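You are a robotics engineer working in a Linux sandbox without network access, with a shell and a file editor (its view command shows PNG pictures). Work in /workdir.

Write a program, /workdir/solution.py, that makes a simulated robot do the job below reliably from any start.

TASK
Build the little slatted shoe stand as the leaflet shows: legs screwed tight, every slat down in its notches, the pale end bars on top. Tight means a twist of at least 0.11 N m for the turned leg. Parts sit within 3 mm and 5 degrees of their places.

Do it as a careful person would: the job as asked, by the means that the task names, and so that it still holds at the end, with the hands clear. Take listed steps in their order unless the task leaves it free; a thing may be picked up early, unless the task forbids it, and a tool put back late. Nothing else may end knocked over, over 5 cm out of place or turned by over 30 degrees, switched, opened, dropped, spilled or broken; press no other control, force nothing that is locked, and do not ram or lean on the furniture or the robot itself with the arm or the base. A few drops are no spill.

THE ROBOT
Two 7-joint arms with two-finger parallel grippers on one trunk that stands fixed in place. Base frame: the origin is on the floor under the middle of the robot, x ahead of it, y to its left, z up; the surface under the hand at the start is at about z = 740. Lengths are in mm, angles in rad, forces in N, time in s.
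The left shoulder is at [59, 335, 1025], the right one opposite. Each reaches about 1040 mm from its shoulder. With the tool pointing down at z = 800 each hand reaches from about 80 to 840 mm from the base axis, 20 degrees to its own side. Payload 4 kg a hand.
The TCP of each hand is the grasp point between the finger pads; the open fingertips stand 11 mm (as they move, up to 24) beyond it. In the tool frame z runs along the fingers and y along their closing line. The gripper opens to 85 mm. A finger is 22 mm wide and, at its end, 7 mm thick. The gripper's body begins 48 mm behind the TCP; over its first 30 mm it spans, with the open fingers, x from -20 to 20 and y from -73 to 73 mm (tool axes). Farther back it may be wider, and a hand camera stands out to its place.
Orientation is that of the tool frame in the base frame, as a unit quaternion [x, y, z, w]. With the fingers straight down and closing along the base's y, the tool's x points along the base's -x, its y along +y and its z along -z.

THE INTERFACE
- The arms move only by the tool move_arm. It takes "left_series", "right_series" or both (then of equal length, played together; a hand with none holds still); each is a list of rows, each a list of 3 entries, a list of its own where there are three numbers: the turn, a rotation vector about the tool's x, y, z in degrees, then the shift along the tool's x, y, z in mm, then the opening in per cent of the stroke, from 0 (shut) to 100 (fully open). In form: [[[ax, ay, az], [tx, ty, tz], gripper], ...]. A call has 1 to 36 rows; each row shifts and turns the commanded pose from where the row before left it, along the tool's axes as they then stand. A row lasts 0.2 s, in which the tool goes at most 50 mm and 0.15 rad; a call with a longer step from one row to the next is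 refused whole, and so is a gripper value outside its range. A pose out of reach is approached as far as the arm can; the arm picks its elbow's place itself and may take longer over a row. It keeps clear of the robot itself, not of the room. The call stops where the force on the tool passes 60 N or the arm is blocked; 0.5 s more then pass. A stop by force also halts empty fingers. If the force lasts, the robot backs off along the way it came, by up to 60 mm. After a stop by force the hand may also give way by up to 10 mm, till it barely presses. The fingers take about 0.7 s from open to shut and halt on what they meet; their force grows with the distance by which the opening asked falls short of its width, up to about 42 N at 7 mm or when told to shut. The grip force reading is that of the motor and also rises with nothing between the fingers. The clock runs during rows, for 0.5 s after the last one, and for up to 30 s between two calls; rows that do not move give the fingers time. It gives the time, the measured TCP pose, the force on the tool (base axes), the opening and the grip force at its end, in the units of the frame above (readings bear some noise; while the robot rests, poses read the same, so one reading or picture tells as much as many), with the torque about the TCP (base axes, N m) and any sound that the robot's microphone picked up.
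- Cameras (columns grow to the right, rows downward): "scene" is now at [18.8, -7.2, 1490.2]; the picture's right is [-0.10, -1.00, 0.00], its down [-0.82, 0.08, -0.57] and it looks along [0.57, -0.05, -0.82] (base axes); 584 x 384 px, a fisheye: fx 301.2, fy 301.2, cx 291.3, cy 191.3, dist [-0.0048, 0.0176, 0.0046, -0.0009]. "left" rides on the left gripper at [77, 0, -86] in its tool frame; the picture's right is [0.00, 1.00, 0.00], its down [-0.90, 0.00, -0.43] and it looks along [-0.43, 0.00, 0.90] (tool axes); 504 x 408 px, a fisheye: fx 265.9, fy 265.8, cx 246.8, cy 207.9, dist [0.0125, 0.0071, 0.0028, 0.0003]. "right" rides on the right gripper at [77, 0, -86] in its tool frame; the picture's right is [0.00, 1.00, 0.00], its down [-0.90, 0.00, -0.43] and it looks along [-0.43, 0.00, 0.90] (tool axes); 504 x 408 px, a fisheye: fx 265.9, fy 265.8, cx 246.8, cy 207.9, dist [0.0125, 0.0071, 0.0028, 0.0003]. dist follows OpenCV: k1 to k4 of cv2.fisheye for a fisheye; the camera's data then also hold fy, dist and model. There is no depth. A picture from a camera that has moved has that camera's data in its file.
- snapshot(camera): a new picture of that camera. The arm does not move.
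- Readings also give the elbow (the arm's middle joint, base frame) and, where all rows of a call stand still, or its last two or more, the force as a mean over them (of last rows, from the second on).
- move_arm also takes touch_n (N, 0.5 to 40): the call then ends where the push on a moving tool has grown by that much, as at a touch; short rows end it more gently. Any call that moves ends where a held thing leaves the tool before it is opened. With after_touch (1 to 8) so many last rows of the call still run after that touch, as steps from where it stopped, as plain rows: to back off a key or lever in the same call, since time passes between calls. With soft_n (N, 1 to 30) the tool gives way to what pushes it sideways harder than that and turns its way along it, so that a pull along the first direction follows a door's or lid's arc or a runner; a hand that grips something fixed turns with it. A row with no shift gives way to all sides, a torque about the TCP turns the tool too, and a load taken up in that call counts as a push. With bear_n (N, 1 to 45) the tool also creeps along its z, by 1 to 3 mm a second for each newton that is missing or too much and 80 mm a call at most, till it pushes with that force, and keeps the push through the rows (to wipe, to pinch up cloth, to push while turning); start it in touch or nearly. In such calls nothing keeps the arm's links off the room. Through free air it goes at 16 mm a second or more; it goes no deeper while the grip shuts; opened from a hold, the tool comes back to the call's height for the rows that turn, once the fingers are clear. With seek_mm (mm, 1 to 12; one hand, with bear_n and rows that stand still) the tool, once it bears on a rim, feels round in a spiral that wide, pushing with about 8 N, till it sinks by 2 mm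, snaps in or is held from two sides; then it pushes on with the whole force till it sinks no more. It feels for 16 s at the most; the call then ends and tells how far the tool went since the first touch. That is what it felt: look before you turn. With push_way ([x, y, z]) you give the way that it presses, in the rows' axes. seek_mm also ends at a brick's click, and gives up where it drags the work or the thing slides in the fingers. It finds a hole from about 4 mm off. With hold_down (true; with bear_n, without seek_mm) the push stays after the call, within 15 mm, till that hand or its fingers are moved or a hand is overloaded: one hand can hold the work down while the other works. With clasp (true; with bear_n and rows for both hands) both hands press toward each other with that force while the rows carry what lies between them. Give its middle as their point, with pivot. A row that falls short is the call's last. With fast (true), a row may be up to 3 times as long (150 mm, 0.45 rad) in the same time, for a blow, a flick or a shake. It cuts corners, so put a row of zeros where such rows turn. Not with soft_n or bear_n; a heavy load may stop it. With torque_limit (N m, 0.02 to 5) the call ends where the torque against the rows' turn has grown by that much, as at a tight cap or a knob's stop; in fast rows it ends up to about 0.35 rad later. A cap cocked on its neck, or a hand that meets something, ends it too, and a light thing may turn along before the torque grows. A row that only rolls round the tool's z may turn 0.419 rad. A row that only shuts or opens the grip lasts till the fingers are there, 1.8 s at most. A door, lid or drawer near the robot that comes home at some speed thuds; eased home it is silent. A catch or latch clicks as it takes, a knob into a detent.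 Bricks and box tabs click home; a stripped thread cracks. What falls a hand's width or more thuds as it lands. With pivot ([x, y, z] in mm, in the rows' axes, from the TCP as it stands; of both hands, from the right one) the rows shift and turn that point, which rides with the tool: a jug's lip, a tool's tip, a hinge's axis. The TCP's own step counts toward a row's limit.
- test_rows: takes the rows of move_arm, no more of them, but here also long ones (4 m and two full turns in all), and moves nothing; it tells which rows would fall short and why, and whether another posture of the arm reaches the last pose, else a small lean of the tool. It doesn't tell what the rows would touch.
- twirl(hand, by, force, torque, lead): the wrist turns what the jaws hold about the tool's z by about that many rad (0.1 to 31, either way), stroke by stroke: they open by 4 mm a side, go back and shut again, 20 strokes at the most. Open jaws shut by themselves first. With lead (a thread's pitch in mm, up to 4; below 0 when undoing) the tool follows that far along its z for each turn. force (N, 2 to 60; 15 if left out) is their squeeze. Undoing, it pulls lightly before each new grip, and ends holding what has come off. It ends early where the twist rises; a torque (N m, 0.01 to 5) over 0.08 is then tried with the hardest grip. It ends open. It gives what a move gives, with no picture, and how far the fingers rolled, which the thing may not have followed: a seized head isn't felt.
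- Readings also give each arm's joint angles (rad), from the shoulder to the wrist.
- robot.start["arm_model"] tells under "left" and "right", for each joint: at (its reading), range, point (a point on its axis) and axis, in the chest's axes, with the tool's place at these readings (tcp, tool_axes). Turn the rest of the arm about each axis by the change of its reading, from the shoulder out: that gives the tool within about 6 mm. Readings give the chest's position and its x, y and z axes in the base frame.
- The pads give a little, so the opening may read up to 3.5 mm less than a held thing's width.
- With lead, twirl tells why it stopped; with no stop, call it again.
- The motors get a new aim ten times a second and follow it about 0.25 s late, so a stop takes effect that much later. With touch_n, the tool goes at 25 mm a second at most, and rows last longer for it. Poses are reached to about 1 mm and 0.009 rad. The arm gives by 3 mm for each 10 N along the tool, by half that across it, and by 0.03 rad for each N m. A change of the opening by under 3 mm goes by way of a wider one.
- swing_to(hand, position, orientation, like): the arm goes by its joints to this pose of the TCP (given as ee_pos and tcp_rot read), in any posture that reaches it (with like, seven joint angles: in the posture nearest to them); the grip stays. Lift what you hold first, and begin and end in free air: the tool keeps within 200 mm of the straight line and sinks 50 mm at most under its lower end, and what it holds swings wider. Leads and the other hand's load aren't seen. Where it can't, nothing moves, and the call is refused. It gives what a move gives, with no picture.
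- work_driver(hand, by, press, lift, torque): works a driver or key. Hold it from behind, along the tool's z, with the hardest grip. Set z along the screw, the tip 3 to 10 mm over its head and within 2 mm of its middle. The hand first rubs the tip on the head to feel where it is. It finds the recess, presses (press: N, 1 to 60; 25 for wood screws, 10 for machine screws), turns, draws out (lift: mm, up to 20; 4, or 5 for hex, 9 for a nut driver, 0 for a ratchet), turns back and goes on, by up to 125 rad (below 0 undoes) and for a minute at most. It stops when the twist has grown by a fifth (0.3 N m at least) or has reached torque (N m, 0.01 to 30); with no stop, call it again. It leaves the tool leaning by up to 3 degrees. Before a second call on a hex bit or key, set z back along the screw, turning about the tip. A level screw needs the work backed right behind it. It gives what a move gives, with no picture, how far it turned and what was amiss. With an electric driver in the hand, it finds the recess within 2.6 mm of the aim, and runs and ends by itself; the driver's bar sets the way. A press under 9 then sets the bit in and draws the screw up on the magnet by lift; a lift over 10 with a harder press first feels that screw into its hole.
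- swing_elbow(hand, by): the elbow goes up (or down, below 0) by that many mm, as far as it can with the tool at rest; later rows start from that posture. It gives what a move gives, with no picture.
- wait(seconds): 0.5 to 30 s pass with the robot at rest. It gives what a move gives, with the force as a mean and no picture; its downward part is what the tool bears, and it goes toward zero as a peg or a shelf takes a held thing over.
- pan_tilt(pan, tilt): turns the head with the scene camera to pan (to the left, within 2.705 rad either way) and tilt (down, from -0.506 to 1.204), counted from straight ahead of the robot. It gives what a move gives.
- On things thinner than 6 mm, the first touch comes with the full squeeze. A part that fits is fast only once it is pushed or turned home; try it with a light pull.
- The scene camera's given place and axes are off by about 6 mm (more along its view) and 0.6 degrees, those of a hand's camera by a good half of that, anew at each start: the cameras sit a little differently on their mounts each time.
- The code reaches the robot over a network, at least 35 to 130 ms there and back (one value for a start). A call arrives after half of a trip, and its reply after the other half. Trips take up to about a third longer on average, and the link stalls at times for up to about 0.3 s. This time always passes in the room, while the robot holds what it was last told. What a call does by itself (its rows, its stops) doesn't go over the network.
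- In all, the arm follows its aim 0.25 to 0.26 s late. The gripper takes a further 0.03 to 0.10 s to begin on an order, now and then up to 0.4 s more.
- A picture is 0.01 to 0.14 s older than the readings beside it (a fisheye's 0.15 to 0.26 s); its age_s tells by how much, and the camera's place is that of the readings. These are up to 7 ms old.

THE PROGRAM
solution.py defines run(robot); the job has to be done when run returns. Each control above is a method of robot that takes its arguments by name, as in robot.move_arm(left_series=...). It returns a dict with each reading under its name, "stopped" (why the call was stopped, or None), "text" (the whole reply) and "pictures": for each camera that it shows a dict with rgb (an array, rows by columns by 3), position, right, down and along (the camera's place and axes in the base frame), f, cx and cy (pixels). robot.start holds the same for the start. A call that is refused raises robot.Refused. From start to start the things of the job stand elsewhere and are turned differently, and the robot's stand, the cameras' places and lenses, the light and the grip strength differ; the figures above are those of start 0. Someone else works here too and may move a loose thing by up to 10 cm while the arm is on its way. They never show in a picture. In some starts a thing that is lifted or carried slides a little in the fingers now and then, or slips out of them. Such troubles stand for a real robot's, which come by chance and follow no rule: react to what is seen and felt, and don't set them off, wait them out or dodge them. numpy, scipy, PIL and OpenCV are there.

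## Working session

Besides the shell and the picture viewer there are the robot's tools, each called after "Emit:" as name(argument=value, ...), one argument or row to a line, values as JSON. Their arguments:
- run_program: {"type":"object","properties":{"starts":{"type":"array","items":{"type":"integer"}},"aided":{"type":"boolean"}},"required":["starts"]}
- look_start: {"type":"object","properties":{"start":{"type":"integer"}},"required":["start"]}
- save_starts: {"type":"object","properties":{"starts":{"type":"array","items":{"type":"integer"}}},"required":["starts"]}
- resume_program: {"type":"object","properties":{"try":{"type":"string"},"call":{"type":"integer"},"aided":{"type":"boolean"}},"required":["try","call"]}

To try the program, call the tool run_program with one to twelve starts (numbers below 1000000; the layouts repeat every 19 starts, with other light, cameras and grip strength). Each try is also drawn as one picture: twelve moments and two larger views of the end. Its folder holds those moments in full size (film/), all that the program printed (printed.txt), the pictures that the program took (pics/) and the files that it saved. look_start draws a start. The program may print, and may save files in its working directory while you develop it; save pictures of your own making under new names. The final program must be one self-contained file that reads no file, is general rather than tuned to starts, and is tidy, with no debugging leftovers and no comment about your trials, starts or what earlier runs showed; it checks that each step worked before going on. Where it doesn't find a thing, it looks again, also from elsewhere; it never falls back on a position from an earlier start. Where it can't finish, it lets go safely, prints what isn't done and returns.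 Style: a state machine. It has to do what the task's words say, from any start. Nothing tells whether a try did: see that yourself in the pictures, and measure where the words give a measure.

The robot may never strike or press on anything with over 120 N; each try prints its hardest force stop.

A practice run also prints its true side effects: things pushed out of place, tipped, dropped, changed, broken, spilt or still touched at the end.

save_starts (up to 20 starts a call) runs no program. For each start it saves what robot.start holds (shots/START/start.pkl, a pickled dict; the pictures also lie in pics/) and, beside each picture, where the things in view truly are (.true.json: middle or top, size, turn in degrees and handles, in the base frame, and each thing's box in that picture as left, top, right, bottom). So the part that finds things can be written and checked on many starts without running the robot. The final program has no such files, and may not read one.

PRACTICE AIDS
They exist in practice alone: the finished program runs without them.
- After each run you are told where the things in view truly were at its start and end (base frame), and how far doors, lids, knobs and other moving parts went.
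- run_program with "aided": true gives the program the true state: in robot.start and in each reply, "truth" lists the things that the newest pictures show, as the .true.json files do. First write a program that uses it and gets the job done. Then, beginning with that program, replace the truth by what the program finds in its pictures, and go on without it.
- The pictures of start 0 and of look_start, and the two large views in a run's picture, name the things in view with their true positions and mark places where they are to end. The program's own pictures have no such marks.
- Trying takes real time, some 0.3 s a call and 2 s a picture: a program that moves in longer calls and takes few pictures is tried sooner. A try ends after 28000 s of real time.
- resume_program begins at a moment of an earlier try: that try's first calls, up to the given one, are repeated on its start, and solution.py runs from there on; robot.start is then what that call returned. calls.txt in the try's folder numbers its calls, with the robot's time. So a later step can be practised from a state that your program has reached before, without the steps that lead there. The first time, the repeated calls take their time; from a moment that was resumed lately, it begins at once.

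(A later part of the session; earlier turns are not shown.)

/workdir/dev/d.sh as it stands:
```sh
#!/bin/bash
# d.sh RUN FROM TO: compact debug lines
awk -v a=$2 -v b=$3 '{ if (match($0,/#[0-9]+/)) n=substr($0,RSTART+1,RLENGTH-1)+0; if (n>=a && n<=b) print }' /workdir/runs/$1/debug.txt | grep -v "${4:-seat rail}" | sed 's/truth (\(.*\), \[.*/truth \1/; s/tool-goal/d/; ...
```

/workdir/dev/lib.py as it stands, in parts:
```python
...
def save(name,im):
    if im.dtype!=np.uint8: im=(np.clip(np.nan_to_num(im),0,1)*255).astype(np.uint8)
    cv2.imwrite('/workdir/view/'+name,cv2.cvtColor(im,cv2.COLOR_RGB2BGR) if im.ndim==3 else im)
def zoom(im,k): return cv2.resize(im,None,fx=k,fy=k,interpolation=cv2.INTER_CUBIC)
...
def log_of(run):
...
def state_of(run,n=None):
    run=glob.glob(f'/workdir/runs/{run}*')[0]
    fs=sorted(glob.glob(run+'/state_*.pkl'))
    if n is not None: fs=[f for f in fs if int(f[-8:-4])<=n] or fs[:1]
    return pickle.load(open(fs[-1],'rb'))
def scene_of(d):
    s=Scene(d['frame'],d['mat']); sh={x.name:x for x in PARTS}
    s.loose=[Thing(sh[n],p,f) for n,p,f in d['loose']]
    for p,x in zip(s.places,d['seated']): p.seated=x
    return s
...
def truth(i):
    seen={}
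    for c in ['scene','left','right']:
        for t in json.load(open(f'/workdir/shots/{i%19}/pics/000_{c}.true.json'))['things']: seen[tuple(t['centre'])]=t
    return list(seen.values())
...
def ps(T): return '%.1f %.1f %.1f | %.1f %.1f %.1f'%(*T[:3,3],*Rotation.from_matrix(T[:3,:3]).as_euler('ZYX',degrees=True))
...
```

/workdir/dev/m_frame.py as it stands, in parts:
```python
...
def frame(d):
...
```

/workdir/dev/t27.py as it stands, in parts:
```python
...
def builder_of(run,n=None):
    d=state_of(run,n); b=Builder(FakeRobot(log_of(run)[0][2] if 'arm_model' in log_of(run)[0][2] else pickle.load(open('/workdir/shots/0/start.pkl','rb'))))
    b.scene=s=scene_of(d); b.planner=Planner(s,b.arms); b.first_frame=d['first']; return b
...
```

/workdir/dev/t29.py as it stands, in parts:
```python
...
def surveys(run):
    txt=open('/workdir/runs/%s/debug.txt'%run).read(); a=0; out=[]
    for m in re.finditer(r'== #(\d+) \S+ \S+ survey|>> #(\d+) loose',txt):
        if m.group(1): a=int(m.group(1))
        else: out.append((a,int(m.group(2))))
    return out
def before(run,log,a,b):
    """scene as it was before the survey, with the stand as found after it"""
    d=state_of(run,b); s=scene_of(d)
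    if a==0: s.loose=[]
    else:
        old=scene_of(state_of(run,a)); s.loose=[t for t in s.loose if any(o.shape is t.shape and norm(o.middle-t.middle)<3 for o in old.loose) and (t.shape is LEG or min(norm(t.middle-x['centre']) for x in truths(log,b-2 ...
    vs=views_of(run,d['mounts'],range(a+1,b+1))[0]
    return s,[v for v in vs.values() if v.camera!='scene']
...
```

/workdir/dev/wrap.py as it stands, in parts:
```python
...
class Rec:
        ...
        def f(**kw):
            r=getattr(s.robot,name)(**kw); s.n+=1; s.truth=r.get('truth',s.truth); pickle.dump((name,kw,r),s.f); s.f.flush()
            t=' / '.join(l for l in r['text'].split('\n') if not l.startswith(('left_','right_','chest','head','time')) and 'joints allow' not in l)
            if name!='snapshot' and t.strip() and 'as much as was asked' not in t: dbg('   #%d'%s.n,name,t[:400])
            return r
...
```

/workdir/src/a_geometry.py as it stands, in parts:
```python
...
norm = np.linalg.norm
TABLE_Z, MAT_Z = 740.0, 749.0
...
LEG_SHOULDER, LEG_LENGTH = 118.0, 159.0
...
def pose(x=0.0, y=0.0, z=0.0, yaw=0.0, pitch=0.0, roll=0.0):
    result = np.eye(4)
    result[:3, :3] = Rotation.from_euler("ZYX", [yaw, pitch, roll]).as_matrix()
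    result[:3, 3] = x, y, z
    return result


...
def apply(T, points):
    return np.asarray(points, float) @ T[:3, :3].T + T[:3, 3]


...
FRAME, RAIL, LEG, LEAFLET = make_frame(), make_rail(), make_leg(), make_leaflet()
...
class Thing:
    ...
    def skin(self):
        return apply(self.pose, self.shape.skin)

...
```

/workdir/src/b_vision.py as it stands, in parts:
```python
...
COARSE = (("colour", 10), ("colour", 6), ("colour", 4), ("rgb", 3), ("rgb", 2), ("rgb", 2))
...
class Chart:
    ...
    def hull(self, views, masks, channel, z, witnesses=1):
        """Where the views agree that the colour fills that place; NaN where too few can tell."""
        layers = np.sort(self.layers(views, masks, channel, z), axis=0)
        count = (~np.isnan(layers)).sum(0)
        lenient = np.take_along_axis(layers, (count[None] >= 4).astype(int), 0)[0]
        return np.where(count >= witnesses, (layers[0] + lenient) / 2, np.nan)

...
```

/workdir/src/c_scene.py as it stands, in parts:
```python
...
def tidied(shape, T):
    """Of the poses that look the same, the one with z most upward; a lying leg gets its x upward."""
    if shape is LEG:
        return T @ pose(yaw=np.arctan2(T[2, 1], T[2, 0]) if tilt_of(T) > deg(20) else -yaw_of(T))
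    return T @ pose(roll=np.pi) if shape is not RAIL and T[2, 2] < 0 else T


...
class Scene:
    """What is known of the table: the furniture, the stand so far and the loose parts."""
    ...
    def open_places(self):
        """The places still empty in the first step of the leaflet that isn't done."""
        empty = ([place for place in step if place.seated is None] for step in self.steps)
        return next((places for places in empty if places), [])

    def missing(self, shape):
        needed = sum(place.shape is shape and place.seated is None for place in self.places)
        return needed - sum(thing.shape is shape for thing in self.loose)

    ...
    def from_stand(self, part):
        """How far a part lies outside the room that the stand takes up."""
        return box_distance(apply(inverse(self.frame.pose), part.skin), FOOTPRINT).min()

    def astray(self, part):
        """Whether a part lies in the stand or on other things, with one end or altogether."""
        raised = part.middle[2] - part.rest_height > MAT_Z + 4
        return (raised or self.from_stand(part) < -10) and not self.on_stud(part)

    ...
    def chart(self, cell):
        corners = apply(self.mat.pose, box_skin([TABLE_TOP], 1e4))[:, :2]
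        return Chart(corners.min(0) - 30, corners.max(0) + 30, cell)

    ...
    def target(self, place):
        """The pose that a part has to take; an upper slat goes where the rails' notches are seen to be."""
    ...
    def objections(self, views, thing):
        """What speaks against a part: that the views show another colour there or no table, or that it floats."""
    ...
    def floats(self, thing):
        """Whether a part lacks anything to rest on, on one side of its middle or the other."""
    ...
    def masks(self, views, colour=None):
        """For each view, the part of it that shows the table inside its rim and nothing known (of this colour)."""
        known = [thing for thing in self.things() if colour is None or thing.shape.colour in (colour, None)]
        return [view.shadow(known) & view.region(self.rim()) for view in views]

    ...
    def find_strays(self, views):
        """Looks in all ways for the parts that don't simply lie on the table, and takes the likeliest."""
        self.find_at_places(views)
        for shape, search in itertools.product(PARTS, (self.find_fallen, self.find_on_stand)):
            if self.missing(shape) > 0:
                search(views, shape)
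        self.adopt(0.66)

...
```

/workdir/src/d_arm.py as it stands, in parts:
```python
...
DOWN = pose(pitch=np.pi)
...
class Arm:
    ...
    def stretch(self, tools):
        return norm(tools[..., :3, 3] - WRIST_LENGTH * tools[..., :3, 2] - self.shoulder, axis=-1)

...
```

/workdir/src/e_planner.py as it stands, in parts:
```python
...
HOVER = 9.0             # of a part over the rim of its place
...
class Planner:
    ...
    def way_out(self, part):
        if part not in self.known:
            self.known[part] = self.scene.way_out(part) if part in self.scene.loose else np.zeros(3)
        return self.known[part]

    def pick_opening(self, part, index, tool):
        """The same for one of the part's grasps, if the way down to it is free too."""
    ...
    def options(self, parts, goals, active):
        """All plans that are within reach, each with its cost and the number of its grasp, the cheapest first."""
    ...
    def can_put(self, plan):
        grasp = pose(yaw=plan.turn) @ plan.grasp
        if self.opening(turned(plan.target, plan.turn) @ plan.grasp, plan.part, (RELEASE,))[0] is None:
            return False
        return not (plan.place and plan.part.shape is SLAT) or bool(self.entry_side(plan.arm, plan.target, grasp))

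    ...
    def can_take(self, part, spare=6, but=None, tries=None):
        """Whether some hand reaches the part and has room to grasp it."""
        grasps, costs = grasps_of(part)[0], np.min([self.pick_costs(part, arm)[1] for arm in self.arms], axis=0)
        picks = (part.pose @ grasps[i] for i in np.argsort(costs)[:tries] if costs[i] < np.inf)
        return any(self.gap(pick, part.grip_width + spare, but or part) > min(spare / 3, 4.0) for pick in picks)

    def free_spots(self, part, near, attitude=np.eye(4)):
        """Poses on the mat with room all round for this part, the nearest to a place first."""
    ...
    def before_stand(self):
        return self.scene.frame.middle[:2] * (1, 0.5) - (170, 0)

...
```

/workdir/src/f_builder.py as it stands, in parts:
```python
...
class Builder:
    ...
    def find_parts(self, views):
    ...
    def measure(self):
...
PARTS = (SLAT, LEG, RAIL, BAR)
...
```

```bash
cd /workdir; cat dev/t27.py dev/t28.py dev/t37.py dev/t32.py dev/cmp.py; for s in 130 24 35 129; do echo == $s; grep -E "^>>" runs/024_start$s/debug.txt | cut -c1-150; done
```

```text
from lib import *
class FakeRobot:
    Refused=Exception
    def __init__(s,start): s.start=start
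def builder_of(run,n=None):
    d=state_of(run,n); b=Builder(FakeRobot(log_of(run)[0][2] if 'arm_model' in log_of(run)[0][2] else pickle.load(open('/workdir/shots/0/start.pkl','rb'))))
    b.scene=s=scene_of(d); b.planner=Planner(s,b.arms); b.first_frame=d['first']; return b
if __name__=='__main__':
    b=builder_of('015'); s=b.scene; p=b.planner; leg=[t for t in s.loose if t.shape is LEG][0]
    G,C=grasps_of(leg); arm=b.arms[1]
    for g,c in zip(G,C):
        t=leg.pose@g
        print(ps(g@DOWN),'|',ps(t@DOWN),'strain %.1f st %.0f q7 %.0f'%(arm.strain(t),arm.stretch(t),np.degrees(arm.roll_joint(t))),'gap %.1f'%p.gap(t,50,leg),p.opening(t,28,leg))
from t27 import *
b=builder_of(sys.argv[1],int(sys.argv[2]) if len(sys.argv)>2 else None); s=b.scene
if sys.argv[1]=='015': s.steps[0][:]=[]
for k in range(3):
    t0=time.time(); st=b.choose(); p=b.plan
    print(st,'%.1fs'%(time.time()-t0))
    if st is State.DRAG: print(p.arm.name,p.part.shape.name,ps(p.tool),p.shift); p.part.pose=shifted(p.part.pose,*p.shift); continue
    if st is not State.LOOK: break
    print(p.arm.name,p.part.shape.name,ps(p.part.pose),'g',ps(p.grasp@DOWN),'->',p.place and p.place.name,ps(p.target),np.degrees(p.turn),'tool',ps(turned(p.target,p.turn)@p.grasp@DOWN))
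    s.loose.remove(p.part)
    if p.place: p.place.seated=p.place.pose
    else: s.loose.append(Thing(p.part.shape,p.target))
from lib import *
import os
def light(run):
    p=f'/workdir/runs/{run}/light.pkl'
    if not os.path.exists(p):
        pickle.dump([(n,kw,{k:v for k,v in r.items() if k not in('pictures',)}) for n,kw,r in log_of(run)],open(p,'wb'))
    return pickle.load(open(p,'rb'))
def tool_of(r,c):
    T=np.eye(4); T[:3,:3]=Rotation.from_quat(r[c+'_tcp_rot']).as_matrix(); T[:3,3]=r[c+'_ee_pos']; return T
def adj(D):
    I=inverse(D); R,t=I[:3,:3],I[:3,3]; K=np.array([[0,-t[2],t[1]],[t[2],0,-t[0]],[-t[1],t[0],0]])
    return np.block([[R,K@R],[np.zeros((3,3)),R]])
def replay(log,c,R,Q,every,touchq=1.0):
    last=dict(log[0][2]); A=tool_of(last,c); P=R*1.5; out=[]
    for k,(n,kw,r) in enumerate(log[1:],1):
        last.update(r)
        if n in('twirl','swing_to') and kw['hand']==c: A=tool_of(last,c); P=R*3
        if n!='move_arm' or c+'_series' not in kw: continue
        D=np.eye(4)
        for a,t,g in kw[c+'_series']: D=D@from_twist(np.r_[t,deg(a)])
        B=A@D; J=adj(D); P=J@P@J.T+Q; T=tool_of(last,c); touched=r['stopped'] and 'as much as' in r['stopped']
        if touched:
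            way=unit(B[:3,3]-A[:3,3]); B=shifted(B,*(way*((T-B)[:3,3]@way))); w=np.r_[B[:3,:3].T@way,0,0,0]; P=P+touchq*np.outer(w,w)
        elif r['stopped'] or 'bear_n' in kw: A=T; P=R*3; continue
        A=B; e=to_twist(inverse(A)@T)
        step=norm(kw[c+'_series'][-1][1]); slow=0<norm(D[:3,3])<45 and max(norm(x[1]) for x in kw[c+'_series'])<4.1
        if 'touch_n' in kw and slow: out.append((k,bool(touched),*(T-A)[:3,3],*np.degrees(e[3:])))
        if (every and not touched and norm(D[:3,3])>1) or (slow and not touched):
            K=P@np.linalg.inv(P+R*(1 if slow else every)); A=A@from_twist(K@e); P=P-K@P
    return out
if __name__=='__main__':
    logs=[light(r.split('/')[-1]) for r in sorted(glob.glob('/workdir/runs/018*')) if not r.endswith('22')]
    for sp,sr,qp,qr,every in [(0.6,0.25,0.01,0.001,0),(0.6,0.25,0.1,0.01,0),(0.6,0.25,0.25,0.01,0),(0.6,0.25,0.01,0.001,1),(0.6,0.25,0.01,0.001,3),(0.6,0.25,0.1,0.01,3),(0.6,0.25,0.3,0.01,3),(0.6,0.25,1,0.01,3),(0.6,0.5,0.1,0.01,6)]:
        R=np.diag(slack(sp,sr)**2); Q=np.diag(slack(qp,qr)**2)
        o=np.array([x for log in logs for c in('left','right') for x in replay(log,c,R,Q,every)]); d=norm(o[:,2:4],axis=1); t=o[:,1]>0
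        print(sp,sr,qp,qr,every,len(o),'free: rms %.2f p90 %.2f max %.1f z %.2f| touch rms %.2f p90 %.2f | rot'%(np.sqrt((d[~t]**2).mean()),np.percentile(d[~t],90),d[~t].max(),o[~t,4].std(),np.sqrt((d[t]**2).mean()),np.percentile(d[t],90)),o[:,5:].std(0))
from t29 import *
for arg in sys.argv[1:]:
    run,*only=arg.split(':'); log=log_of(run)
    for a,b in surveys(run):
        if only and str(b) not in only: continue
        s,views=before(run,log,a,b); T=truths(log,b-22,b); n=len(s.loose); t0=time.time()
        # seated slats that the truth does not confirm are dropped
        s.find_parts(views); m=len(s.loose)
        if not s.all_found(): s.find_strays(views)
        dist=lambda t:min(norm(t.middle-x['centre']) for x in T)
        print(run,b,len(views),'missing',[s.missing(p) for p in PARTS],'%.0fs'%(time.time()-t0),'worst %.1f'%max(dist(t) for t in s.loose if t.shape is not LEG),flush=True)
        if a or m<len(s.loose):
            for me,t in sorted(s.suspects,key=lambda x:-x[0])[:4]:
                if me>0.5: print('    ','*' if t in s.loose else ' ',t.shape.name,'%.2f'%me,ps(t.pose),'d%.0f'%dist(t),flush=True)
from lib import *
# cmp.py RUN [calls]: known loose parts against the truth after each survey
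def truths(log,a,b):
    seen={}
    for k in range(a,b+1):
        for t in log[k][2].get('truth') or []: seen[(t['name'] if 'name' in t else t.get('what'),tuple(np.round(t['centre'])))]=t
    return list(seen.values())
if __name__=='__main__':
  import re
  for run in sorted(glob.glob('/workdir/runs/%s*'%sys.argv[1])):
    run=run.split('/')[-1]; log=log_of(run); txt=open('/workdir/runs/%s/debug.txt'%run).read()
    for m in list(re.finditer(r'>> #(\d+) loose',txt))[1:]:
        n=int(m.group(1)); d=state_of(run,n); s=scene_of(d); T=truths(log,n-22,n)
        things=s.loose+s.built(); out=[]
        for t in T:
            dd=min(norm(x.middle-t['centre']) for x in things)
            if dd>3.5: out.append('T %s %s y%.0f z%s'%(list(t.values())[0][-6:],np.round(t['centre']),t['yaw'],t['foot_top_z']))
        for x in s.loose:
            dd=min(norm(x.middle-t['centre']) for t in T)
            if (x.shape is not LEG and dd>3.5) or x.toppled or s.astray(x): out.append('K %s %s d%.0f'%(x.shape.name,ps(x.pose),dd))
        print(run,n,'missing',[s.missing(p) for p in PARTS]); [print('     ',o) for o in out]
== 130
>> #49 loose: 11 x slat, 4 x leg, 2 x rail, 2 x end bar
>> #67 lower slat 5 is in
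>> #86 lower slat 1 is in
>> #104 lower slat 2 is in
>> #122 lower slat 3 is in
>> #140 lower slat 4 is in
>> #140 drawing the frame by [-32.  -4.] mm
>> #151 drawing the frame by [-4. -4.] mm
>> #175 a end bar is set down to be taken anew
>> #190 a leg is set down to be taken anew
>> #211 leg 3 is in
>> #211 no leg can be brought to its place
>> #236 loose: 6 x slat, 3 x leg, 2 x rail, 2 x end bar
>> #236 no leg can be brought to its place
>> #261 loose: 6 x slat, 3 x leg, 2 x rail, 2 x end bar
>> #261 no leg can be brought to its place
>> #263 not done: leg 1, leg 2, leg 4, rail 1, rail 2, upper slat 1, upper slat 2, upper slat 3, upper slat 4, upper slat 5, upper slat 6, end bar 1, 
== 24
>> #49 loose: 11 x slat, 4 x leg, 2 x rail, 2 x end bar
>> #67 lower slat 5 is in
>> #85 lower slat 4 is in
>> #103 lower slat 2 is in
>> #110 grasp: the slat slipped out of the left hand
>> #135 loose: 8 x slat, 4 x leg, 2 x rail, 2 x end bar
>> #153 lower slat 1 is in
>> #171 lower slat 3 is in
>> #184 a end bar is set down to be taken anew
>> #210 leg 4 is in
>> #223 a leg is set down to be taken anew
>> #235 insert: the leg has slid too far in the fingers
>> #240 a leg is set down to be taken anew
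>> #260 leg 3 is in
>> #280 leg 2 is in
>> #293 insert: the leg slipped out of the left hand
>> #318 loose: 6 x slat, 1 x leg, 2 x rail, 2 x end bar
>> #338 leg 1 is in
>> #338 no rail can be brought to its place
>> #363 loose: 6 x slat, 0 x leg, 2 x rail, 2 x end bar
>> #363 no rail can be brought to its place
>> #388 loose: 6 x slat, 0 x leg, 2 x rail, 2 x end bar
>> #388 no rail can be brought to its place
>> #390 not done: rail 1, rail 2, upper slat 1, upper slat 2, upper slat 3, upper slat 4, upper slat 5, upper slat 6, end bar 1, end bar 2
== 35
>> #49 loose: 11 x slat, 4 x leg, 2 x rail, 2 x end bar
>> #67 lower slat 5 is in
>> #86 lower slat 1 is in
>> #104 lower slat 2 is in
>> #122 lower slat 3 is in
>> #140 lower slat 4 is in
>> #140 drawing the frame by [-32.   4.] mm
>> #151 drawing the frame by [-4. -4.] mm
>> #175 a end bar is set down to be taken anew
>> #196 leg 4 is in
>> #205 set_down: the leg slipped out of the left hand
>> #230 loose: 6 x slat, 3 x leg, 2 x rail, 2 x end bar
>> #244 a leg is set down to be taken anew
>> #252 grasp: the leg slipped out of the right hand
>> #277 loose: 6 x slat, 3 x leg, 2 x rail, 2 x end bar
>> #290 a leg is set down to be taken anew
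>> #301 insert: the leg slipped out of the right hand
>> #326 loose: 6 x slat, 3 x leg, 2 x rail, 2 x end bar
>> #339 a leg is set down to be taken anew
>> #365 leg 3 is in
>> #394 leg 2 is in
>> #407 a leg is set down to be taken anew
>> #428 leg 1 is in
>> #445 rail 1 is in
>> #455 insert: the rail has slid too far in the fingers
>> #461 not done: rail 2, upper slat 1, upper slat 2, upper slat 3, upper slat 4, upper slat 5, upper slat 6, end bar 1, end bar 2
== 129
>> #94 loose: 10 x slat, 4 x leg, 2 x rail, 2 x end bar
>> #113 lower slat 1 is in
>> #131 lower slat 2 is in
>> #149 lower slat 3 is in
>> #167 lower slat 4 is in
>> #185 lower slat 5 is in
>> #198 a end bar is set down to be taken anew
>> #219 leg 4 is in
>> #238 leg 3 is in
>> #262 leg 2 is in
>> #281 leg 1 is in
>> #299 rail 1 is in
>> #318 rail 2 is in
>> #336 upper slat 1 is in
>> #359 upper slat 6 is in
>> #377 upper slat 2 is in
>> #395 upper slat 5 is in
>> #413 upper slat 4 is in
>> #413 no slat can be brought to its place
>> #481 loose: 0 x slat, 0 x leg, 0 x rail, 2 x end bar
>> #481 no slat can be brought to its place
>> #549 loose: 0 x slat, 0 x leg, 0 x rail, 2 x end bar
>> #549 no slat can be brought to its place
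>> #551 not done: upper slat 3, end bar 1, end bar 2
```

```bash
cd /workdir; ls runs/024_start129 | head -20; ls runs/024_start129/pics | head -60 | tr '\n' ' '; cat dev/lib.py dev/t29.py dev/t31.py; cd dev; OMP_NUM_THREADS=1 timeout 300 python - <<'E'
from lib import *
log=log_of('024_start129')
for k in (0,5,10,20,30,48,94):
    for t in log[k][2].get('truth') or []:
        if abs(t['centre'][0]-237)<30 and abs(t['centre'][1]-62)<60: print(k,t)
d=state_of('024_start129',94); s=scene_of(d)
print(ps(s.mat.pose), ps(s.frame.pose))
for t in s.loose: print(t.shape.name,ps(t.pose))
E
```

```text
calls.txt
debug.txt
film
film.png
log.pkl
pics
printed.txt
solution.py
state_0094.pkl
state_0113.pkl
state_0131.pkl
state_0149.pkl
state_0167.pkl
state_0185.pkl
state_0199.pkl
state_0219.pkl
state_0238.pkl
state_0262.pkl
state_0281.pkl
state_0299.pkl
000_left.json 000_left.png 000_right.json 000_right.png 000_scene.json 000_scene.png 006_scene.json 006_scene.png 008_right.json 008_right.png 014_right.json 014_right.png 016_right.json 016_right.png 019_right.json 019_right.png 021_right.json 021_right.png 024_right.json 024_right.png 026_right.json 026_right.png 029_right.json 029_right.png 031_right.json 031_right.png 034_right.json 034_right.png 036_right.json 036_right.png 040_left.json 040_left.png 043_left.json 043_left.png 045_left.json 045_left.png 048_left.json 048_left.png 050_left.json 050_left.png 053_left.json 053_left.png 055_left.json 055_left.png 058_left.json 058_left.png 060_left.json 060_left.png 063_left.json 063_left.png 065_left.json 065_left.png 068_left.json 068_left.png 070_left.json 070_left.png 073_left.json 073_left.png 075_left.json 075_left.png import sys,glob,pickle,json,time
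sys.path.insert(0,'/workdir/dev')
for f in sorted(glob.glob('/workdir/src/*.py')): exec(compile(open(f).read(),f,'exec'))
np.set_printoptions(precision=2,suppress=True,linewidth=200)
def save(name,im):
    if im.dtype!=np.uint8: im=(np.clip(np.nan_to_num(im),0,1)*255).astype(np.uint8)
    cv2.imwrite('/workdir/view/'+name,cv2.cvtColor(im,cv2.COLOR_RGB2BGR) if im.ndim==3 else im)
def zoom(im,k): return cv2.resize(im,None,fx=k,fy=k,interpolation=cv2.INTER_CUBIC)
MP=np.stack(np.meshgrid(np.arange(300,750,12.),np.arange(-450,450,12.),[749.]),-1).reshape(-1,3)
def log_of(run):
    run=glob.glob(f'/workdir/runs/{run}*')[0]
    f=open(run+'/log.pkl','rb'); log=[]
    while True:
        try: x=pickle.load(f)
        except EOFError: break
        if isinstance(x,list): return x
        log.append(x)
    return log
def state_of(run,n=None):
    run=glob.glob(f'/workdir/runs/{run}*')[0]
    fs=sorted(glob.glob(run+'/state_*.pkl'))
    if n is not None: fs=[f for f in fs if int(f[-8:-4])<=n] or fs[:1]
    return pickle.load(open(fs[-1],'rb'))
def scene_of(d):
    s=Scene(d['frame'],d['mat']); sh={x.name:x for x in PARTS}
    s.loose=[Thing(sh[n],p,f) for n,p,f in d['loose']]
    for p,x in zip(s.places,d['seated']): p.seated=x
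    return s
def views_of(run,mounts=None,only=None):
    log=log_of(run); last={}; out={}
    for k,(n,kw,r) in enumerate(log):
        last.update(r)
        if n=='snapshot' and (only is None or k in only):
            c=kw['camera']; T=w=None
            if c!='scene':
                T=np.eye(4); T[:3,:3]=Rotation.from_quat(last[c+'_tcp_rot']).as_matrix(); T[:3,3]=last[c+'_ee_pos']; w=last[c+'_width']
            out[k]=View(r['pictures'][c],c,(mounts or {}).get(c,np.eye(4)),MP,T,w); out[k].truth=r.get('truth')
    return out,log
def truth(i):
    seen={}
    for c in ['scene','left','right']:
        for t in json.load(open(f'/workdir/shots/{i%19}/pics/000_{c}.true.json'))['things']: seen[tuple(t['centre'])]=t
    return list(seen.values())
def overlay(v,things,k=2,im=None,col=(0,255,0),others=()):
    im=zoom(v.rgb,k) if im is None else im
    for t in things:
        e=visible_edges(v,t,others)
        for u in e.pixels: cv2.circle(im,(int((u[0]+.5)*k*4-2),int((u[1]+.5)*k*4-2)),4,col,-1,cv2.LINE_AA,2)
    return im
def tile(ims,cols=2):
    h=max(i.shape[0] for i in ims); w=max(i.shape[1] for i in ims); W=np.zeros((h*((len(ims)+cols-1)//cols),w*min(cols,len(ims)),3),np.uint8)
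    for j,i in enumerate(ims): W[(j//cols)*h:(j//cols)*h+i.shape[0],(j%cols)*w:(j%cols)*w+i.shape[1]]=i
    return W
def ps(T): return '%.1f %.1f %.1f | %.1f %.1f %.1f'%(*T[:3,3],*Rotation.from_matrix(T[:3,:3]).as_euler('ZYX',degrees=True))
def tw(T): t=to_twist(T); return '%.2f %.2f %.2f | %.2f %.2f %.2f'%(*t[:3],*np.degrees(t[3:]))
from cmp import *
import re
def surveys(run):
    txt=open('/workdir/runs/%s/debug.txt'%run).read(); a=0; out=[]
    for m in re.finditer(r'== #(\d+) \S+ \S+ survey|>> #(\d+) loose',txt):
        if m.group(1): a=int(m.group(1))
        else: out.append((a,int(m.group(2))))
    return out
def before(run,log,a,b):
    """scene as it was before the survey, with the stand as found after it"""
    d=state_of(run,b); s=scene_of(d)
    if a==0: s.loose=[]
    else:
        old=scene_of(state_of(run,a)); s.loose=[t for t in s.loose if any(o.shape is t.shape and norm(o.middle-t.middle)<3 for o in old.loose) and (t.shape is LEG or min(norm(t.middle-x['centre']) for x in truths(log,b-22,b))<4)]
    vs=views_of(run,d['mounts'],range(a+1,b+1))[0]
    return s,[v for v in vs.values() if v.camera!='scene']
if __name__=='__main__':
  for run in sys.argv[1:]:
    log=log_of(run)
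    for a,b in surveys(run):
        s,views=before(run,log,a,b); T=truths(log,b-22,b)
        def adopt(views,shape,guesses,freedom):
            thing=Thing(shape,guesses[0])
            if any(overlap(thing,o)>0.15 for o in s.things()): return
            f=s.measure(views,thing,guesses,freedom); thing.pose=tidied(shape,f.pose)
            if f.score<0.45 or f.count<50 or any(overlap(thing,o)>=0.05 for o in s.things()): return
            d=min(norm(thing.middle-t['centre']) for t in T); su,di=s.testimony(views,thing)
            ok=d<4 or (shape is LEG and f.score>0.6)
            print(run,b,len(views),stage,shape.name.replace(' ',''),'T' if d<4 else '?' if shape is LEG else 'G','%.2f %d %.2f %.2f'%(f.score,f.count,su,di),ps(thing.pose),'d%.0f'%d,flush=True)
            if ok and s.missing(shape)>0 and stage=='L' and a==0: s.loose.append(thing)
        s.adopt=adopt; stage='L'; s.find_parts(views)
        stage='F'
        for sh in PARTS:
            if s.missing(sh)>0: s.find_fallen(views,sh)
from t29 import *
# t31.py RUN SURVEYEND x y z : the best views of a place, with the known things
ims=[]
args=sys.argv[1:]
while args:
    run,b,x,y,z=args[:5]; args=args[5:]; b=int(b); p=np.array([x,y,z],float)
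    a=[a for a,bb in surveys(run) if bb==b][0]; d=state_of(run,b); s=scene_of(d)
    vs=views_of(run,d['mounts'],range(a+1,b+1))[0]
    vs=[v for v in vs.values() if v.shows(v.project(p[None]))[0]]
    vs=sorted(vs,key=lambda v:norm(v.eye-p)+0.8*norm(v.project(p[None])[0]-(250,150)))[:3]
    for v in vs:
        im=overlay(v,[t for t in s.loose if s.astray(t) or t.toppled],2); u=(v.project(p[None])[0]*2).astype(int)
        im=cv2.copyMakeBorder(im,200,200,200,200,cv2.BORDER_CONSTANT); ims.append(im[u[1]+40:u[1]+360,u[0]:u[0]+400])
save('m.png',tile(ims,3))
0 {'name': 'slat', 'centre': [237.0, 62.0, 752.0], 'size': [26.0, 133.0, 14.0], 'yaw': 180.0, 'tilt': 31, 'foot_top_z': [739.0, 765.0]}
5 {'name': 'slat', 'centre': [237.0, 62.0, 752.0], 'size': [26.0, 133.0, 14.0], 'yaw': 180.0, 'tilt': 31, 'foot_top_z': [739.0, 765.0]}
10 {'name': 'slat', 'centre': [237.0, 62.0, 752.0], 'size': [26.0, 133.0, 14.0], 'yaw': 180.0, 'tilt': 31, 'foot_top_z': [739.0, 765.0]}
20 {'name': 'slat', 'centre': [237.0, 62.0, 752.0], 'size': [26.0, 133.0, 14.0], 'yaw': 180.0, 'tilt': 31, 'foot_top_z': [739.0, 765.0]}
30 {'name': 'slat', 'centre': [237.0, 62.0, 752.0], 'size': [26.0, 133.0, 14.0], 'yaw': 180.0, 'tilt': 31, 'foot_top_z': [739.0, 765.0]}
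48 {'name': 'slat', 'centre': [237.0, 62.0, 752.0], 'size': [26.0, 133.0, 14.0], 'yaw': 180.0, 'tilt': 31, 'foot_top_z': [739.0, 765.0]}
94 {'name': 'slat', 'centre': [237.0, 62.0, 752.0], 'size': [26.0, 133.0, 14.0], 'yaw': 180.0, 'tilt': 31, 'foot_top_z': [739.0, 765.0]}
526.5 33.2 749.0 | 90.0 0.0 0.0 516.3 33.6 787.0 | 90.0 0.0 -0.0
leg 335.2 430.1 749.0 | -0.0 -0.0 -0.0
leg 626.3 346.4 749.0 | -0.0 -0.0 -0.0
leg 579.2 443.4 749.0 | -0.0 -0.0 -0.0
leg 446.2 236.3 749.0 | 0.0 0.0 -0.0
rail 441.4 -318.0 760.0 | 0.0 0.0 0.0
rail 451.7 -472.1 757.0 | -158.1 1.7 -3.2
slat 338.4 -110.2 756.0 | 0.1 0.0 0.0
slat 338.6 -175.7 756.0 | 0.2 0.0 0.0
slat 352.7 325.3 756.0 | 113.7 0.0 -0.0
slat 326.4 533.3 747.0 | 173.6 0.0 -0.0
slat 502.1 505.5 755.5 | 90.8 7.2 2.2
slat 298.8 -251.8 756.0 | 14.5 0.0 0.0
slat 338.1 -43.6 756.0 | 0.1 -0.0 0.0
slat 338.3 88.2 756.0 | -0.1 -0.0 0.0
slat 338.1 22.2 756.0 | 0.0 -0.0 0.0
slat 342.3 168.1 756.0 | 149.8 0.0 -0.0
end bar 535.4 -242.5 755.5 | 1.7 0.0 -0.0
end bar 521.3 -191.5 755.5 | -0.1 0.0 -0.0
```

```bash
cd /workdir/dev; OMP_NUM_THREADS=1 timeout 300 python t31.py 024_start129 94 237 62 752
```

```text
(no output)
```

View /workdir/view/m.png

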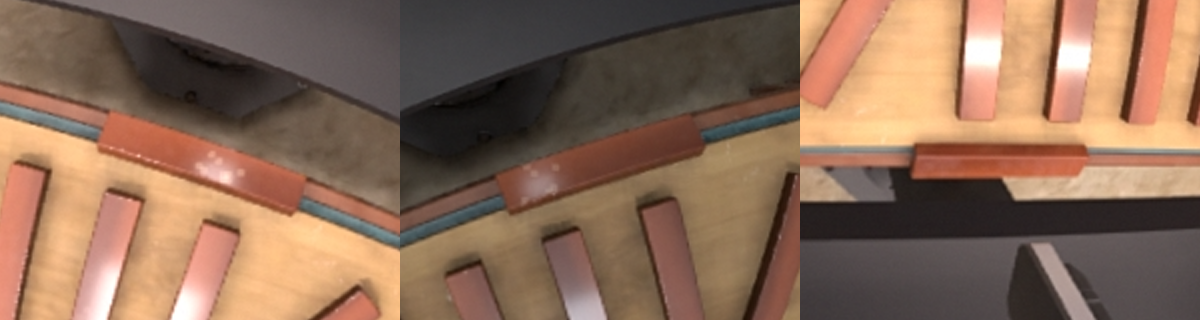

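```bash
cd /workdir/dev; cat > t40.py <<'E'
from t29 import *
# t40.py RUN SURVEYEND x y z : what the search makes of a place
run,b=sys.argv[1],int(sys.argv[2]); p=np.array(sys.argv[3:6],float)
log=log_of(run); a=[a for a,bb in surveys(run) if bb==b][0]
s,views=before(run,log,a,b)
_s=Scene.suspect
def suspect(self,views,shape,guesses,freedom,passes=COARSE):
    n=len(self.suspects); m=apply(guesses[0],shape.centre)
    if norm(m-p)<40:
        th=Thing(shape,guesses[0]); f=self.measure(views,th,guesses,freedom,passes); th.pose=tidied(shape,f.pose)
        print(shape.name,'guess',ps(guesses[0]),'->',ps(f.pose),'%.2f n%d obj %.2f floats %d low %.1f'%(f.score,f.count,self.objections(views,th),self.floats(th),th.skin[:,2].min()))
    _s(self,views,shape,guesses,freedom,passes)
Scene.suspect=suspect
s.find_parts(views); print('strays'); s.find_strays(views); print([s.missing(x) for x in PARTS])
ch=s.chart(2.0); s.loose=[]
save('m.png',zoom(np.nan_to_num(ch.hull(views,s.masks(views),'red',MAT_Z+5),nan=0.3)[::-1,::-1],1.5))
E
OMP_NUM_THREADS=1 timeout 500 python t40.py 024_start129 94 237 62 752; python - <<'E'
from lib import *
for t in truth(15): 
    if t['centre'][0]<260: print(t)
E
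ls ../runs | grep -E "start(15|34|110)$"
```

```text
slat guess 241.3 63.1 751.1 | 93.0 0.0 0.0 -> 237.7 62.3 751.9 | 90.0 0.1 -27.6 0.94 n372 obj 0.38 floats 0 low 739.6
slat guess 243.3 63.1 758.3 | 90.0 0.0 90.0 -> 237.6 62.3 751.9 | 90.0 0.1 -27.6 0.94 n372 obj 0.38 floats 0 low 739.6
strays
slat guess 240.3 61.6 760.0 | -90.0 0.0 0.0 -> 237.7 62.3 752.2 | -89.9 -0.0 28.9 0.92 n368 obj 0.39 floats 0 low 739.8
slat guess 240.3 69.1 772.5 | 90.0 26.6 -0.0 -> 237.7 62.4 752.0 | 90.0 0.3 -27.7 0.94 n375 obj 0.38 floats 0 low 739.5
slat guess 240.3 54.1 772.5 | -90.0 26.6 0.0 -> 237.7 62.3 752.0 | -90.0 0.1 27.8 0.94 n370 obj 0.38 floats 0 low 739.6
[1, 0, 0, 0]
{'name': 'slat', 'centre': [237.0, 62.0, 752.0], 'size': [26.0, 133.0, 14.0], 'yaw': 180.0, 'tilt': 31, 'foot_top_z': [739.0, 765.0], 'box': [306, 4, 392, 34]}
006_start15
011_start15
012_start15
```

View /workdir/view/m.png

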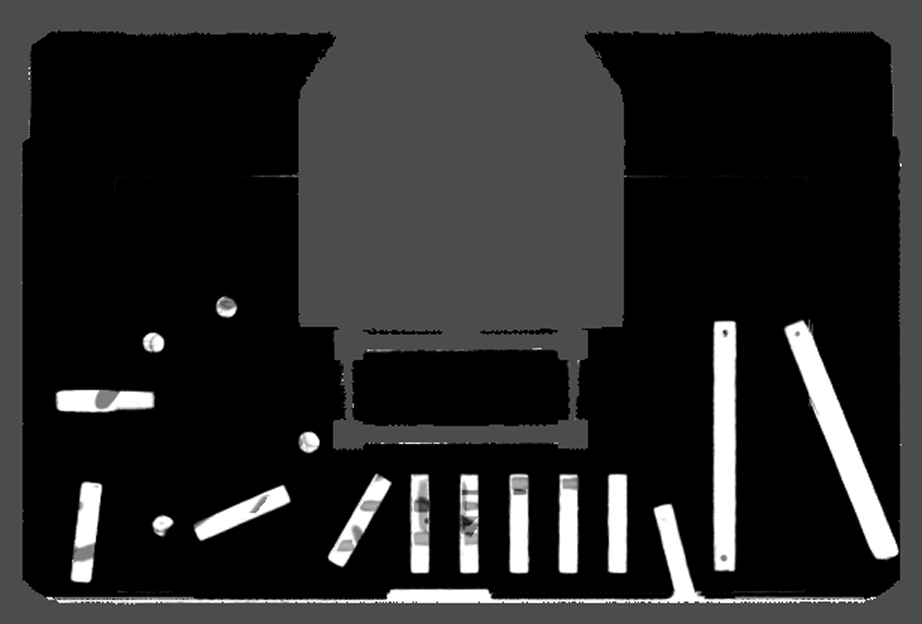

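```bash
cd /workdir/dev; cat > t41.py <<'E'
from t27 import *
b=builder_of(sys.argv[1],int(sys.argv[2])); s=b.scene; p=b.planner
print('frame',ps(s.frame.pose),'first',ps(b.first_frame),'mat',ps(s.mat.pose))
for t in s.loose: print(t.shape.name,ps(t.pose),'f',t.failures,'astray',s.astray(t),'out',p.way_out(t),'take',p.can_take(t),'from stand %.0f'%s.from_stand(t))
places=s.open_places(); shape=places[0].shape
for pl in places:
    T=s.target(pl); print(pl.name,ps(T))
    parts=[t for t in s.loose if t.shape is shape]
    for part in parts:
        o=p.options([part],[(T,pl)],None); print('  options',len(o),'pickable',sum(p.pick_opening(x[2].part,x[1],x[2].part.pose@x[2].grasp)[0] is not None for x in o[:200]),'puttable',sum(p.can_put(x[2]) for x in o[:200]))
        print('  spots',len(p.free_spots(part,p.before_stand())))
    if shape is LEG: print('  stretch',[a.stretch(T@pose(z=LEG_SHOULDER+4+HOVER+12)@DOWN) for a in b.arms])
E
OMP_NUM_THREADS=1 timeout 500 python t41.py 024_start24 338;  OMP_NUM_THREADS=1 timeout 500 python t41.py 024_start130 211
```

```text
frame 571.2 -12.9 787.0 | 90.8 -0.0 -0.0 first 566.6 -16.5 787.0 | 90.0 -0.0 -0.0 mat 576.8 -17.4 749.0 | 90.0 0.0 -0.0
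slat 389.0 -225.4 756.0 | -0.0 -0.0 0.0 f 0 astray False out [0. 0. 0.] take True from stand 50
slat 388.6 169.3 756.0 | -0.1 0.0 -0.0 f 0 astray False out [0. 0. 0.] take True from stand 36
slat 388.6 235.8 756.0 | -0.0 0.0 0.0 f 0 astray False out [0. 0. 0.] take True from stand 78
slat 388.5 302.1 756.0 | 0.1 -0.0 -0.0 f 0 astray False out [0. 0. 0.] take True from stand 140
slat 392.2 461.6 750.9 | 0.0 -0.2 -20.8 f 0 astray False out [0. 0. 0.] take True from stand 295
slat 551.1 -519.8 747.0 | 6.1 0.0 -0.0 f 0 astray False out [0. 0. 0.] take True from stand 319
end bar 571.6 -303.3 755.5 | -0.1 0.0 0.0 f 0 astray False out [0. 0. 0.] take True from stand 107
rail 492.0 -367.8 760.0 | -180.0 0.0 -180.0 f 0 astray False out [0. 0. 0.] take True from stand 171
rail 491.7 -433.2 760.0 | 0.0 -0.0 180.0 f 0 astray False out [0. 0. 0.] take True from stand 236
end bar 716.7 -346.4 755.5 | -90.5 0.0 0.0 f 0 astray False out [0. 0. 0.] take True from stand 103
rail 1 510.8 -13.8 918.0 | -89.2 0.0 0.0
  options 0 pickable 0 puttable 0
  spots 28
  options 0 pickable 0 puttable 0
  spots 30
rail 2 631.6 -12.1 918.0 | 90.8 -0.0 -0.0
  options 0 pickable 0 puttable 0
  spots 28
  options 0 pickable 0 puttable 0
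  spots 30
frame 631.1 -69.8 787.0 | 87.4 0.0 0.0 first 665.3 -66.2 787.0 | 89.9 0.0 -0.0 mat 675.5 -65.7 749.0 | 89.9 -0.0 -0.0
leg 465.9 252.7 749.0 | -0.0 -0.0 0.0 f 0 astray False out [0. 0. 0.] take True from stand 164
leg 467.8 331.9 749.0 | 0.0 0.0 0.0 f 0 astray False out [0. 0. 0.] take True from stand 234
leg 595.8 331.7 749.0 | 0.0 0.0 0.0 f 0 astray False out [0. 0. 0.] take True from stand 217
rail 589.8 -417.6 760.0 | 0.0 0.0 0.0 f 0 astray False out [0. 0. 0.] take True from stand 161
rail 596.7 -558.4 757.0 | 164.1 -1.7 -5.5 f 0 astray False out [0. 0. 0.] take True from stand 282
slat 585.8 271.9 756.0 | 170.3 -0.0 0.0 f 0 astray False out [0. 0. 0.] take True from stand 150
slat 487.1 -274.8 756.0 | 0.1 -0.0 -0.0 f 0 astray False out [0. 0. 0.] take True from stand 27
slat 488.4 121.3 756.0 | -0.1 -0.0 -0.0 f 0 astray False out [0. 0. 0.] take True from stand 9
slat 486.9 -341.4 756.0 | 0.0 -0.0 0.0 f 0 astray False out [0. 0. 0.] take True from stand 94
slat 492.0 417.6 752.2 | 16.8 2.8 -8.9 f 0 astray False out [0. 0. 0.] take True from stand 308
slat 693.6 373.6 756.0 | 14.0 -0.0 -0.0 f 0 astray False out [0. 0. 0.] take True from stand 246
end bar 669.9 -353.2 755.5 | 0.0 0.0 -0.0 f 0 astray False out [0. 0. 0.] take True from stand 98
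end bar 664.3 -485.1 755.5 | -0.2 0.0 0.0 f 0 astray False out [0. 0. 0.] take True from stand 230
leg 1 564.4 -216.9 789.0 | 87.4 0.0 0.0
  options 0 pickable 0 puttable 0
  spots 132
  options 0 pickable 0 puttable 0
  spots 128
  options 0 pickable 0 puttable 0
  spots 125
  stretch [np.float64(562.1367774823392), np.float64(779.6787665158269)]
leg 2 578.0 82.8 788.9 | 87.4 0.0 0.0
  options 132 pickable 110 puttable 132
  spots 132
  options 121 pickable 99 puttable 121
  spots 128
  options 121 pickable 121 puttable 121
  spots 125
  stretch [np.float64(700.5951101193878), np.float64(617.4176918846184)]
leg 4 697.9 77.3 788.9 | 87.4 0.0 0.0
  options 0 pickable 0 puttable 0
  spots 132
  options 0 pickable 0 puttable 0
  spots 128
  options 0 pickable 0 puttable 0
  spots 125
  stretch [np.float64(790.5718309946062), np.float64(723.2965751807526)]
```

```bash
cd /workdir/dev; OMP_NUM_THREADS=1 timeout 500 python - <<'E'
from lib import *
for n in (49,135,318,338):
    s=scene_of(state_of('024_start24',n))
    print(n,[ps(t.pose) for t in s.loose if t.shape is RAIL])
for t in truth(5):
    if t['size'][1]>300 or t['size'][0]>300: print(t)
E
OMP_NUM_THREADS=1 timeout 300 python t31.py 024_start24 49 492 -400 760;  OMP_NUM_THREADS=1 timeout 300 python t40.py 024_start24 49 492 -368 760; OMP_NUM_THREADS=1 timeout 300 python t31.py 024_start24 49 492 -400 760 024_start24 49 400 -400 760
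```

```text
49 ['491.8 -367.8 760.0 | -180.0 -0.0 -180.0', '491.7 -433.2 760.0 | 0.0 -0.0 180.0']
135 ['492.0 -367.7 760.0 | -180.0 -0.0 -180.0', '491.7 -433.1 760.0 | 0.0 -0.0 180.0']
318 ['492.0 -367.8 760.0 | -180.0 0.0 -180.0', '491.7 -433.2 760.0 | 0.0 -0.0 180.0']
338 ['492.0 -367.8 760.0 | -180.0 0.0 -180.0', '491.7 -433.2 760.0 | 0.0 -0.0 180.0']
{'name': 'notched rail', 'centre': [491.0, -369.0, 760.0], 'size': [334.0, 30.0, 22.0], 'yaw': 0.0, 'tilt': 0, 'foot_top_z': [749.0, 771.0], 'box': [24, -2, 132, 226]}
{'name': 'notched rail', 'centre': [491.0, -434.0, 760.0], 'size': [334.0, 30.0, 22.0], 'yaw': 0.0, 'tilt': 0, 'foot_top_z': [749.0, 771.0], 'box': [-6, 4, 105, 225]}
rail guess 489.2 -367.7 760.0 | 0.0 0.0 0.0 -> 492.0 -367.9 760.0 | 0.0 0.0 -0.0 0.77 n754 obj 0.00 floats 0 low 749.0
slat guess 509.2 -367.7 756.0 | 15.0 0.0 0.0 -> 506.4 -366.7 763.8 | -0.0 0.7 39.6 0.54 n370 obj 0.00 floats 0 low 749.3
rail guess 489.2 -367.7 764.0 | 0.0 0.0 90.0 -> 491.8 -367.8 760.0 | -180.0 -0.0 -180.0 0.80 n544 obj 0.00 floats 0 low 749.0
strays
[0, 0, 0, 0]
```

View /workdir/view/m.png

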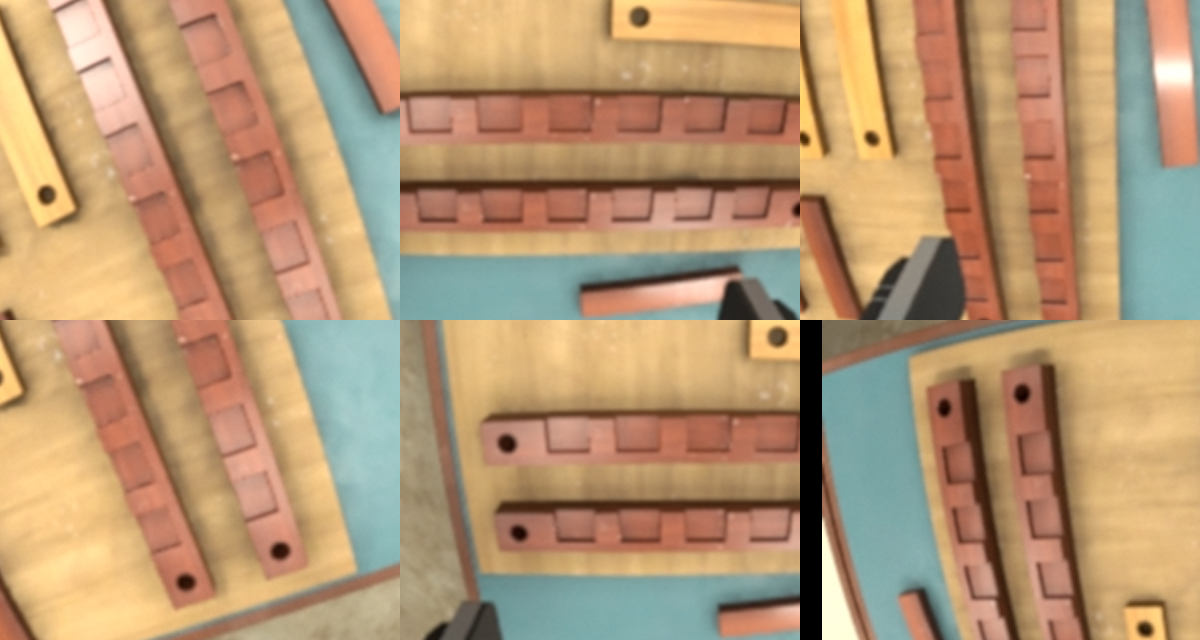

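```bash
cd /workdir; bash dev/d.sh 024_start35 445 461 | cut -c1-220; grep -n -B6 -A3 "out of reach" runs/024_start36/debug.txt | cut -c1-260 | head -50
```

```text
 #445 fit frame 0.84 n280 632.1 -66.6 787 | 88.9 0 0 moved 0.10 -0.08 0.00 | 0.00 -0.00 -0.08
 #445 fit rail 0.84 n130 571.1 -66.2 918 | -91 0.5 0.3 moved 0.76 -0.62 0.03 | 0.33 0.52 0.03
>> #445 rail 1 is in
== #445 t=1241 real=1290 choose 
== #445 t=1241 real=1290 look right rail -> rail 2 part 597 -559.9 757 | 164.1 -1.5 -5 grasp -4.2 0 21.5 | 0 -10 0 open 52
 #447 fit rail 0.68 n161 595.2 -560.3 757.1 | 164 -1.2 -4.7 moved 1.68 0.86 0.10 | 0.35 0.39 -0.00
== #447 t=1246 real=1294 grasp 
 #450 feel False d [-1.31 -0.68 0.02] rot [-0.17 0.09 0.03] F [ 0. -0.6 -0.4] T [ 0.01 -0.01 0. ] z 778.7 stretch 650 q7 13/-1
== #452 t=1255 real=1300 measure 
 #453 measure 0.82 -46.4 0.6 -14.2 | 0 9.4 0 change -46.45 0.65 0.15 | -0.00 -0.50 0.05 mid [ 641.16 -575.03 786.17] truth [599, -562, 787], 164
== #453 t=1255 real=1301 insert 
 #455 as_before 0.81 -46.4 -0 -14.2 | 0 9.4 0 change -0.42 0.82 -0.71 | 0.00 -0.26 0.18 mid [692.8 -68.65 971.2 ] truth [694, -25, 970], 89
 #455 fit frame 0.85 n339 631.1 -66.4 787 | 89 0 0 moved 0.22 0.99 0.00 | -0.00 -0.00 0.10
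 #455 fit rail 0.89 n177 570 -66 918.1 | -90.9 0 -0.3 moved -0.10 -0.11 0.09 | -0.29 0.03 0.04
>> #455 insert: the rail has slid too far in the fingers
== #455 t=1262 real=1307 recover 
 #456 feel True d [ 0.59 -0.21 226.6 ] rot [ 0.04 -0.09 0.19] F [ 0.1 0.8 -1. ] T [-0.01 0.04 0.01] z 975.6 stretch 732 q7 -112/-123
>> #461 not done: rail 2, upper slat 1, upper slat 2, upper slat 3, upper slat 4, upper slat 5, upper slat 6, end bar 1, end bar 2
end real=1318 cpu=113
264-== #380 t=1135 real=1158 choose 
265-== #380 t=1135 real=1159 look right rail -> rail 2 part 621.9 -437.2 758.8 | -175.1 1.4 -15.1 grasp -30.2 0.0 22.3 | 0.0 -20.0 0.0 open 52
266-   #382 fit rail 0.40 n210 622.5 -438.2 759.1 | -175.0 0.8 -15.8  moved -0.53 0.95 0.52 | -0.76 -0.55 -0.06
267->> #382 look: the rail isn't where it was
268-== #382 t=1141 real=1163 recover 
269-== #382 t=1141 real=1163 survey 
270:   #383 move_arm right hand out of reach, approached as far as the arm can: row 7 (row 7: joint 6 at its end (1 is at the shoulder); short by 18.0 mm and 0.017 rad)
271:>> #383 survey: the right arm: out of reach
272-== #383 t=1143 real=1164 recover 
273-== #383 t=1143 real=1164 survey 
274:   #384 move_arm right hand out of reach, approached as far as the arm can: row 2 (row 2: joint 6 at its end (1 is at the shoulder); short by 18.0 mm and 0.017 rad)
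275:>> #384 survey: the right arm: out of reach
276-== #384 t=1144 real=1165 recover 
277-== #384 t=1144 real=1165 survey 
278:   #385 move_arm right hand out of reach, approached as far as the arm can: row 2 (row 2: joint 6 at its end (1 is at the shoulder); short by 18.0 mm and 0.035 rad)
279:>> #385 survey: the right arm: out of reach
280-== #385 t=1146 real=1165 recover 
281-== #385 t=1146 real=1165 survey 
282-   #410 fit frame 0.81 n1235 637.1 26.0 787.0 | 86.9 -0.0 -0.0  moved -0.09 -0.92 0.00 | 0.00 0.00 0.04
```

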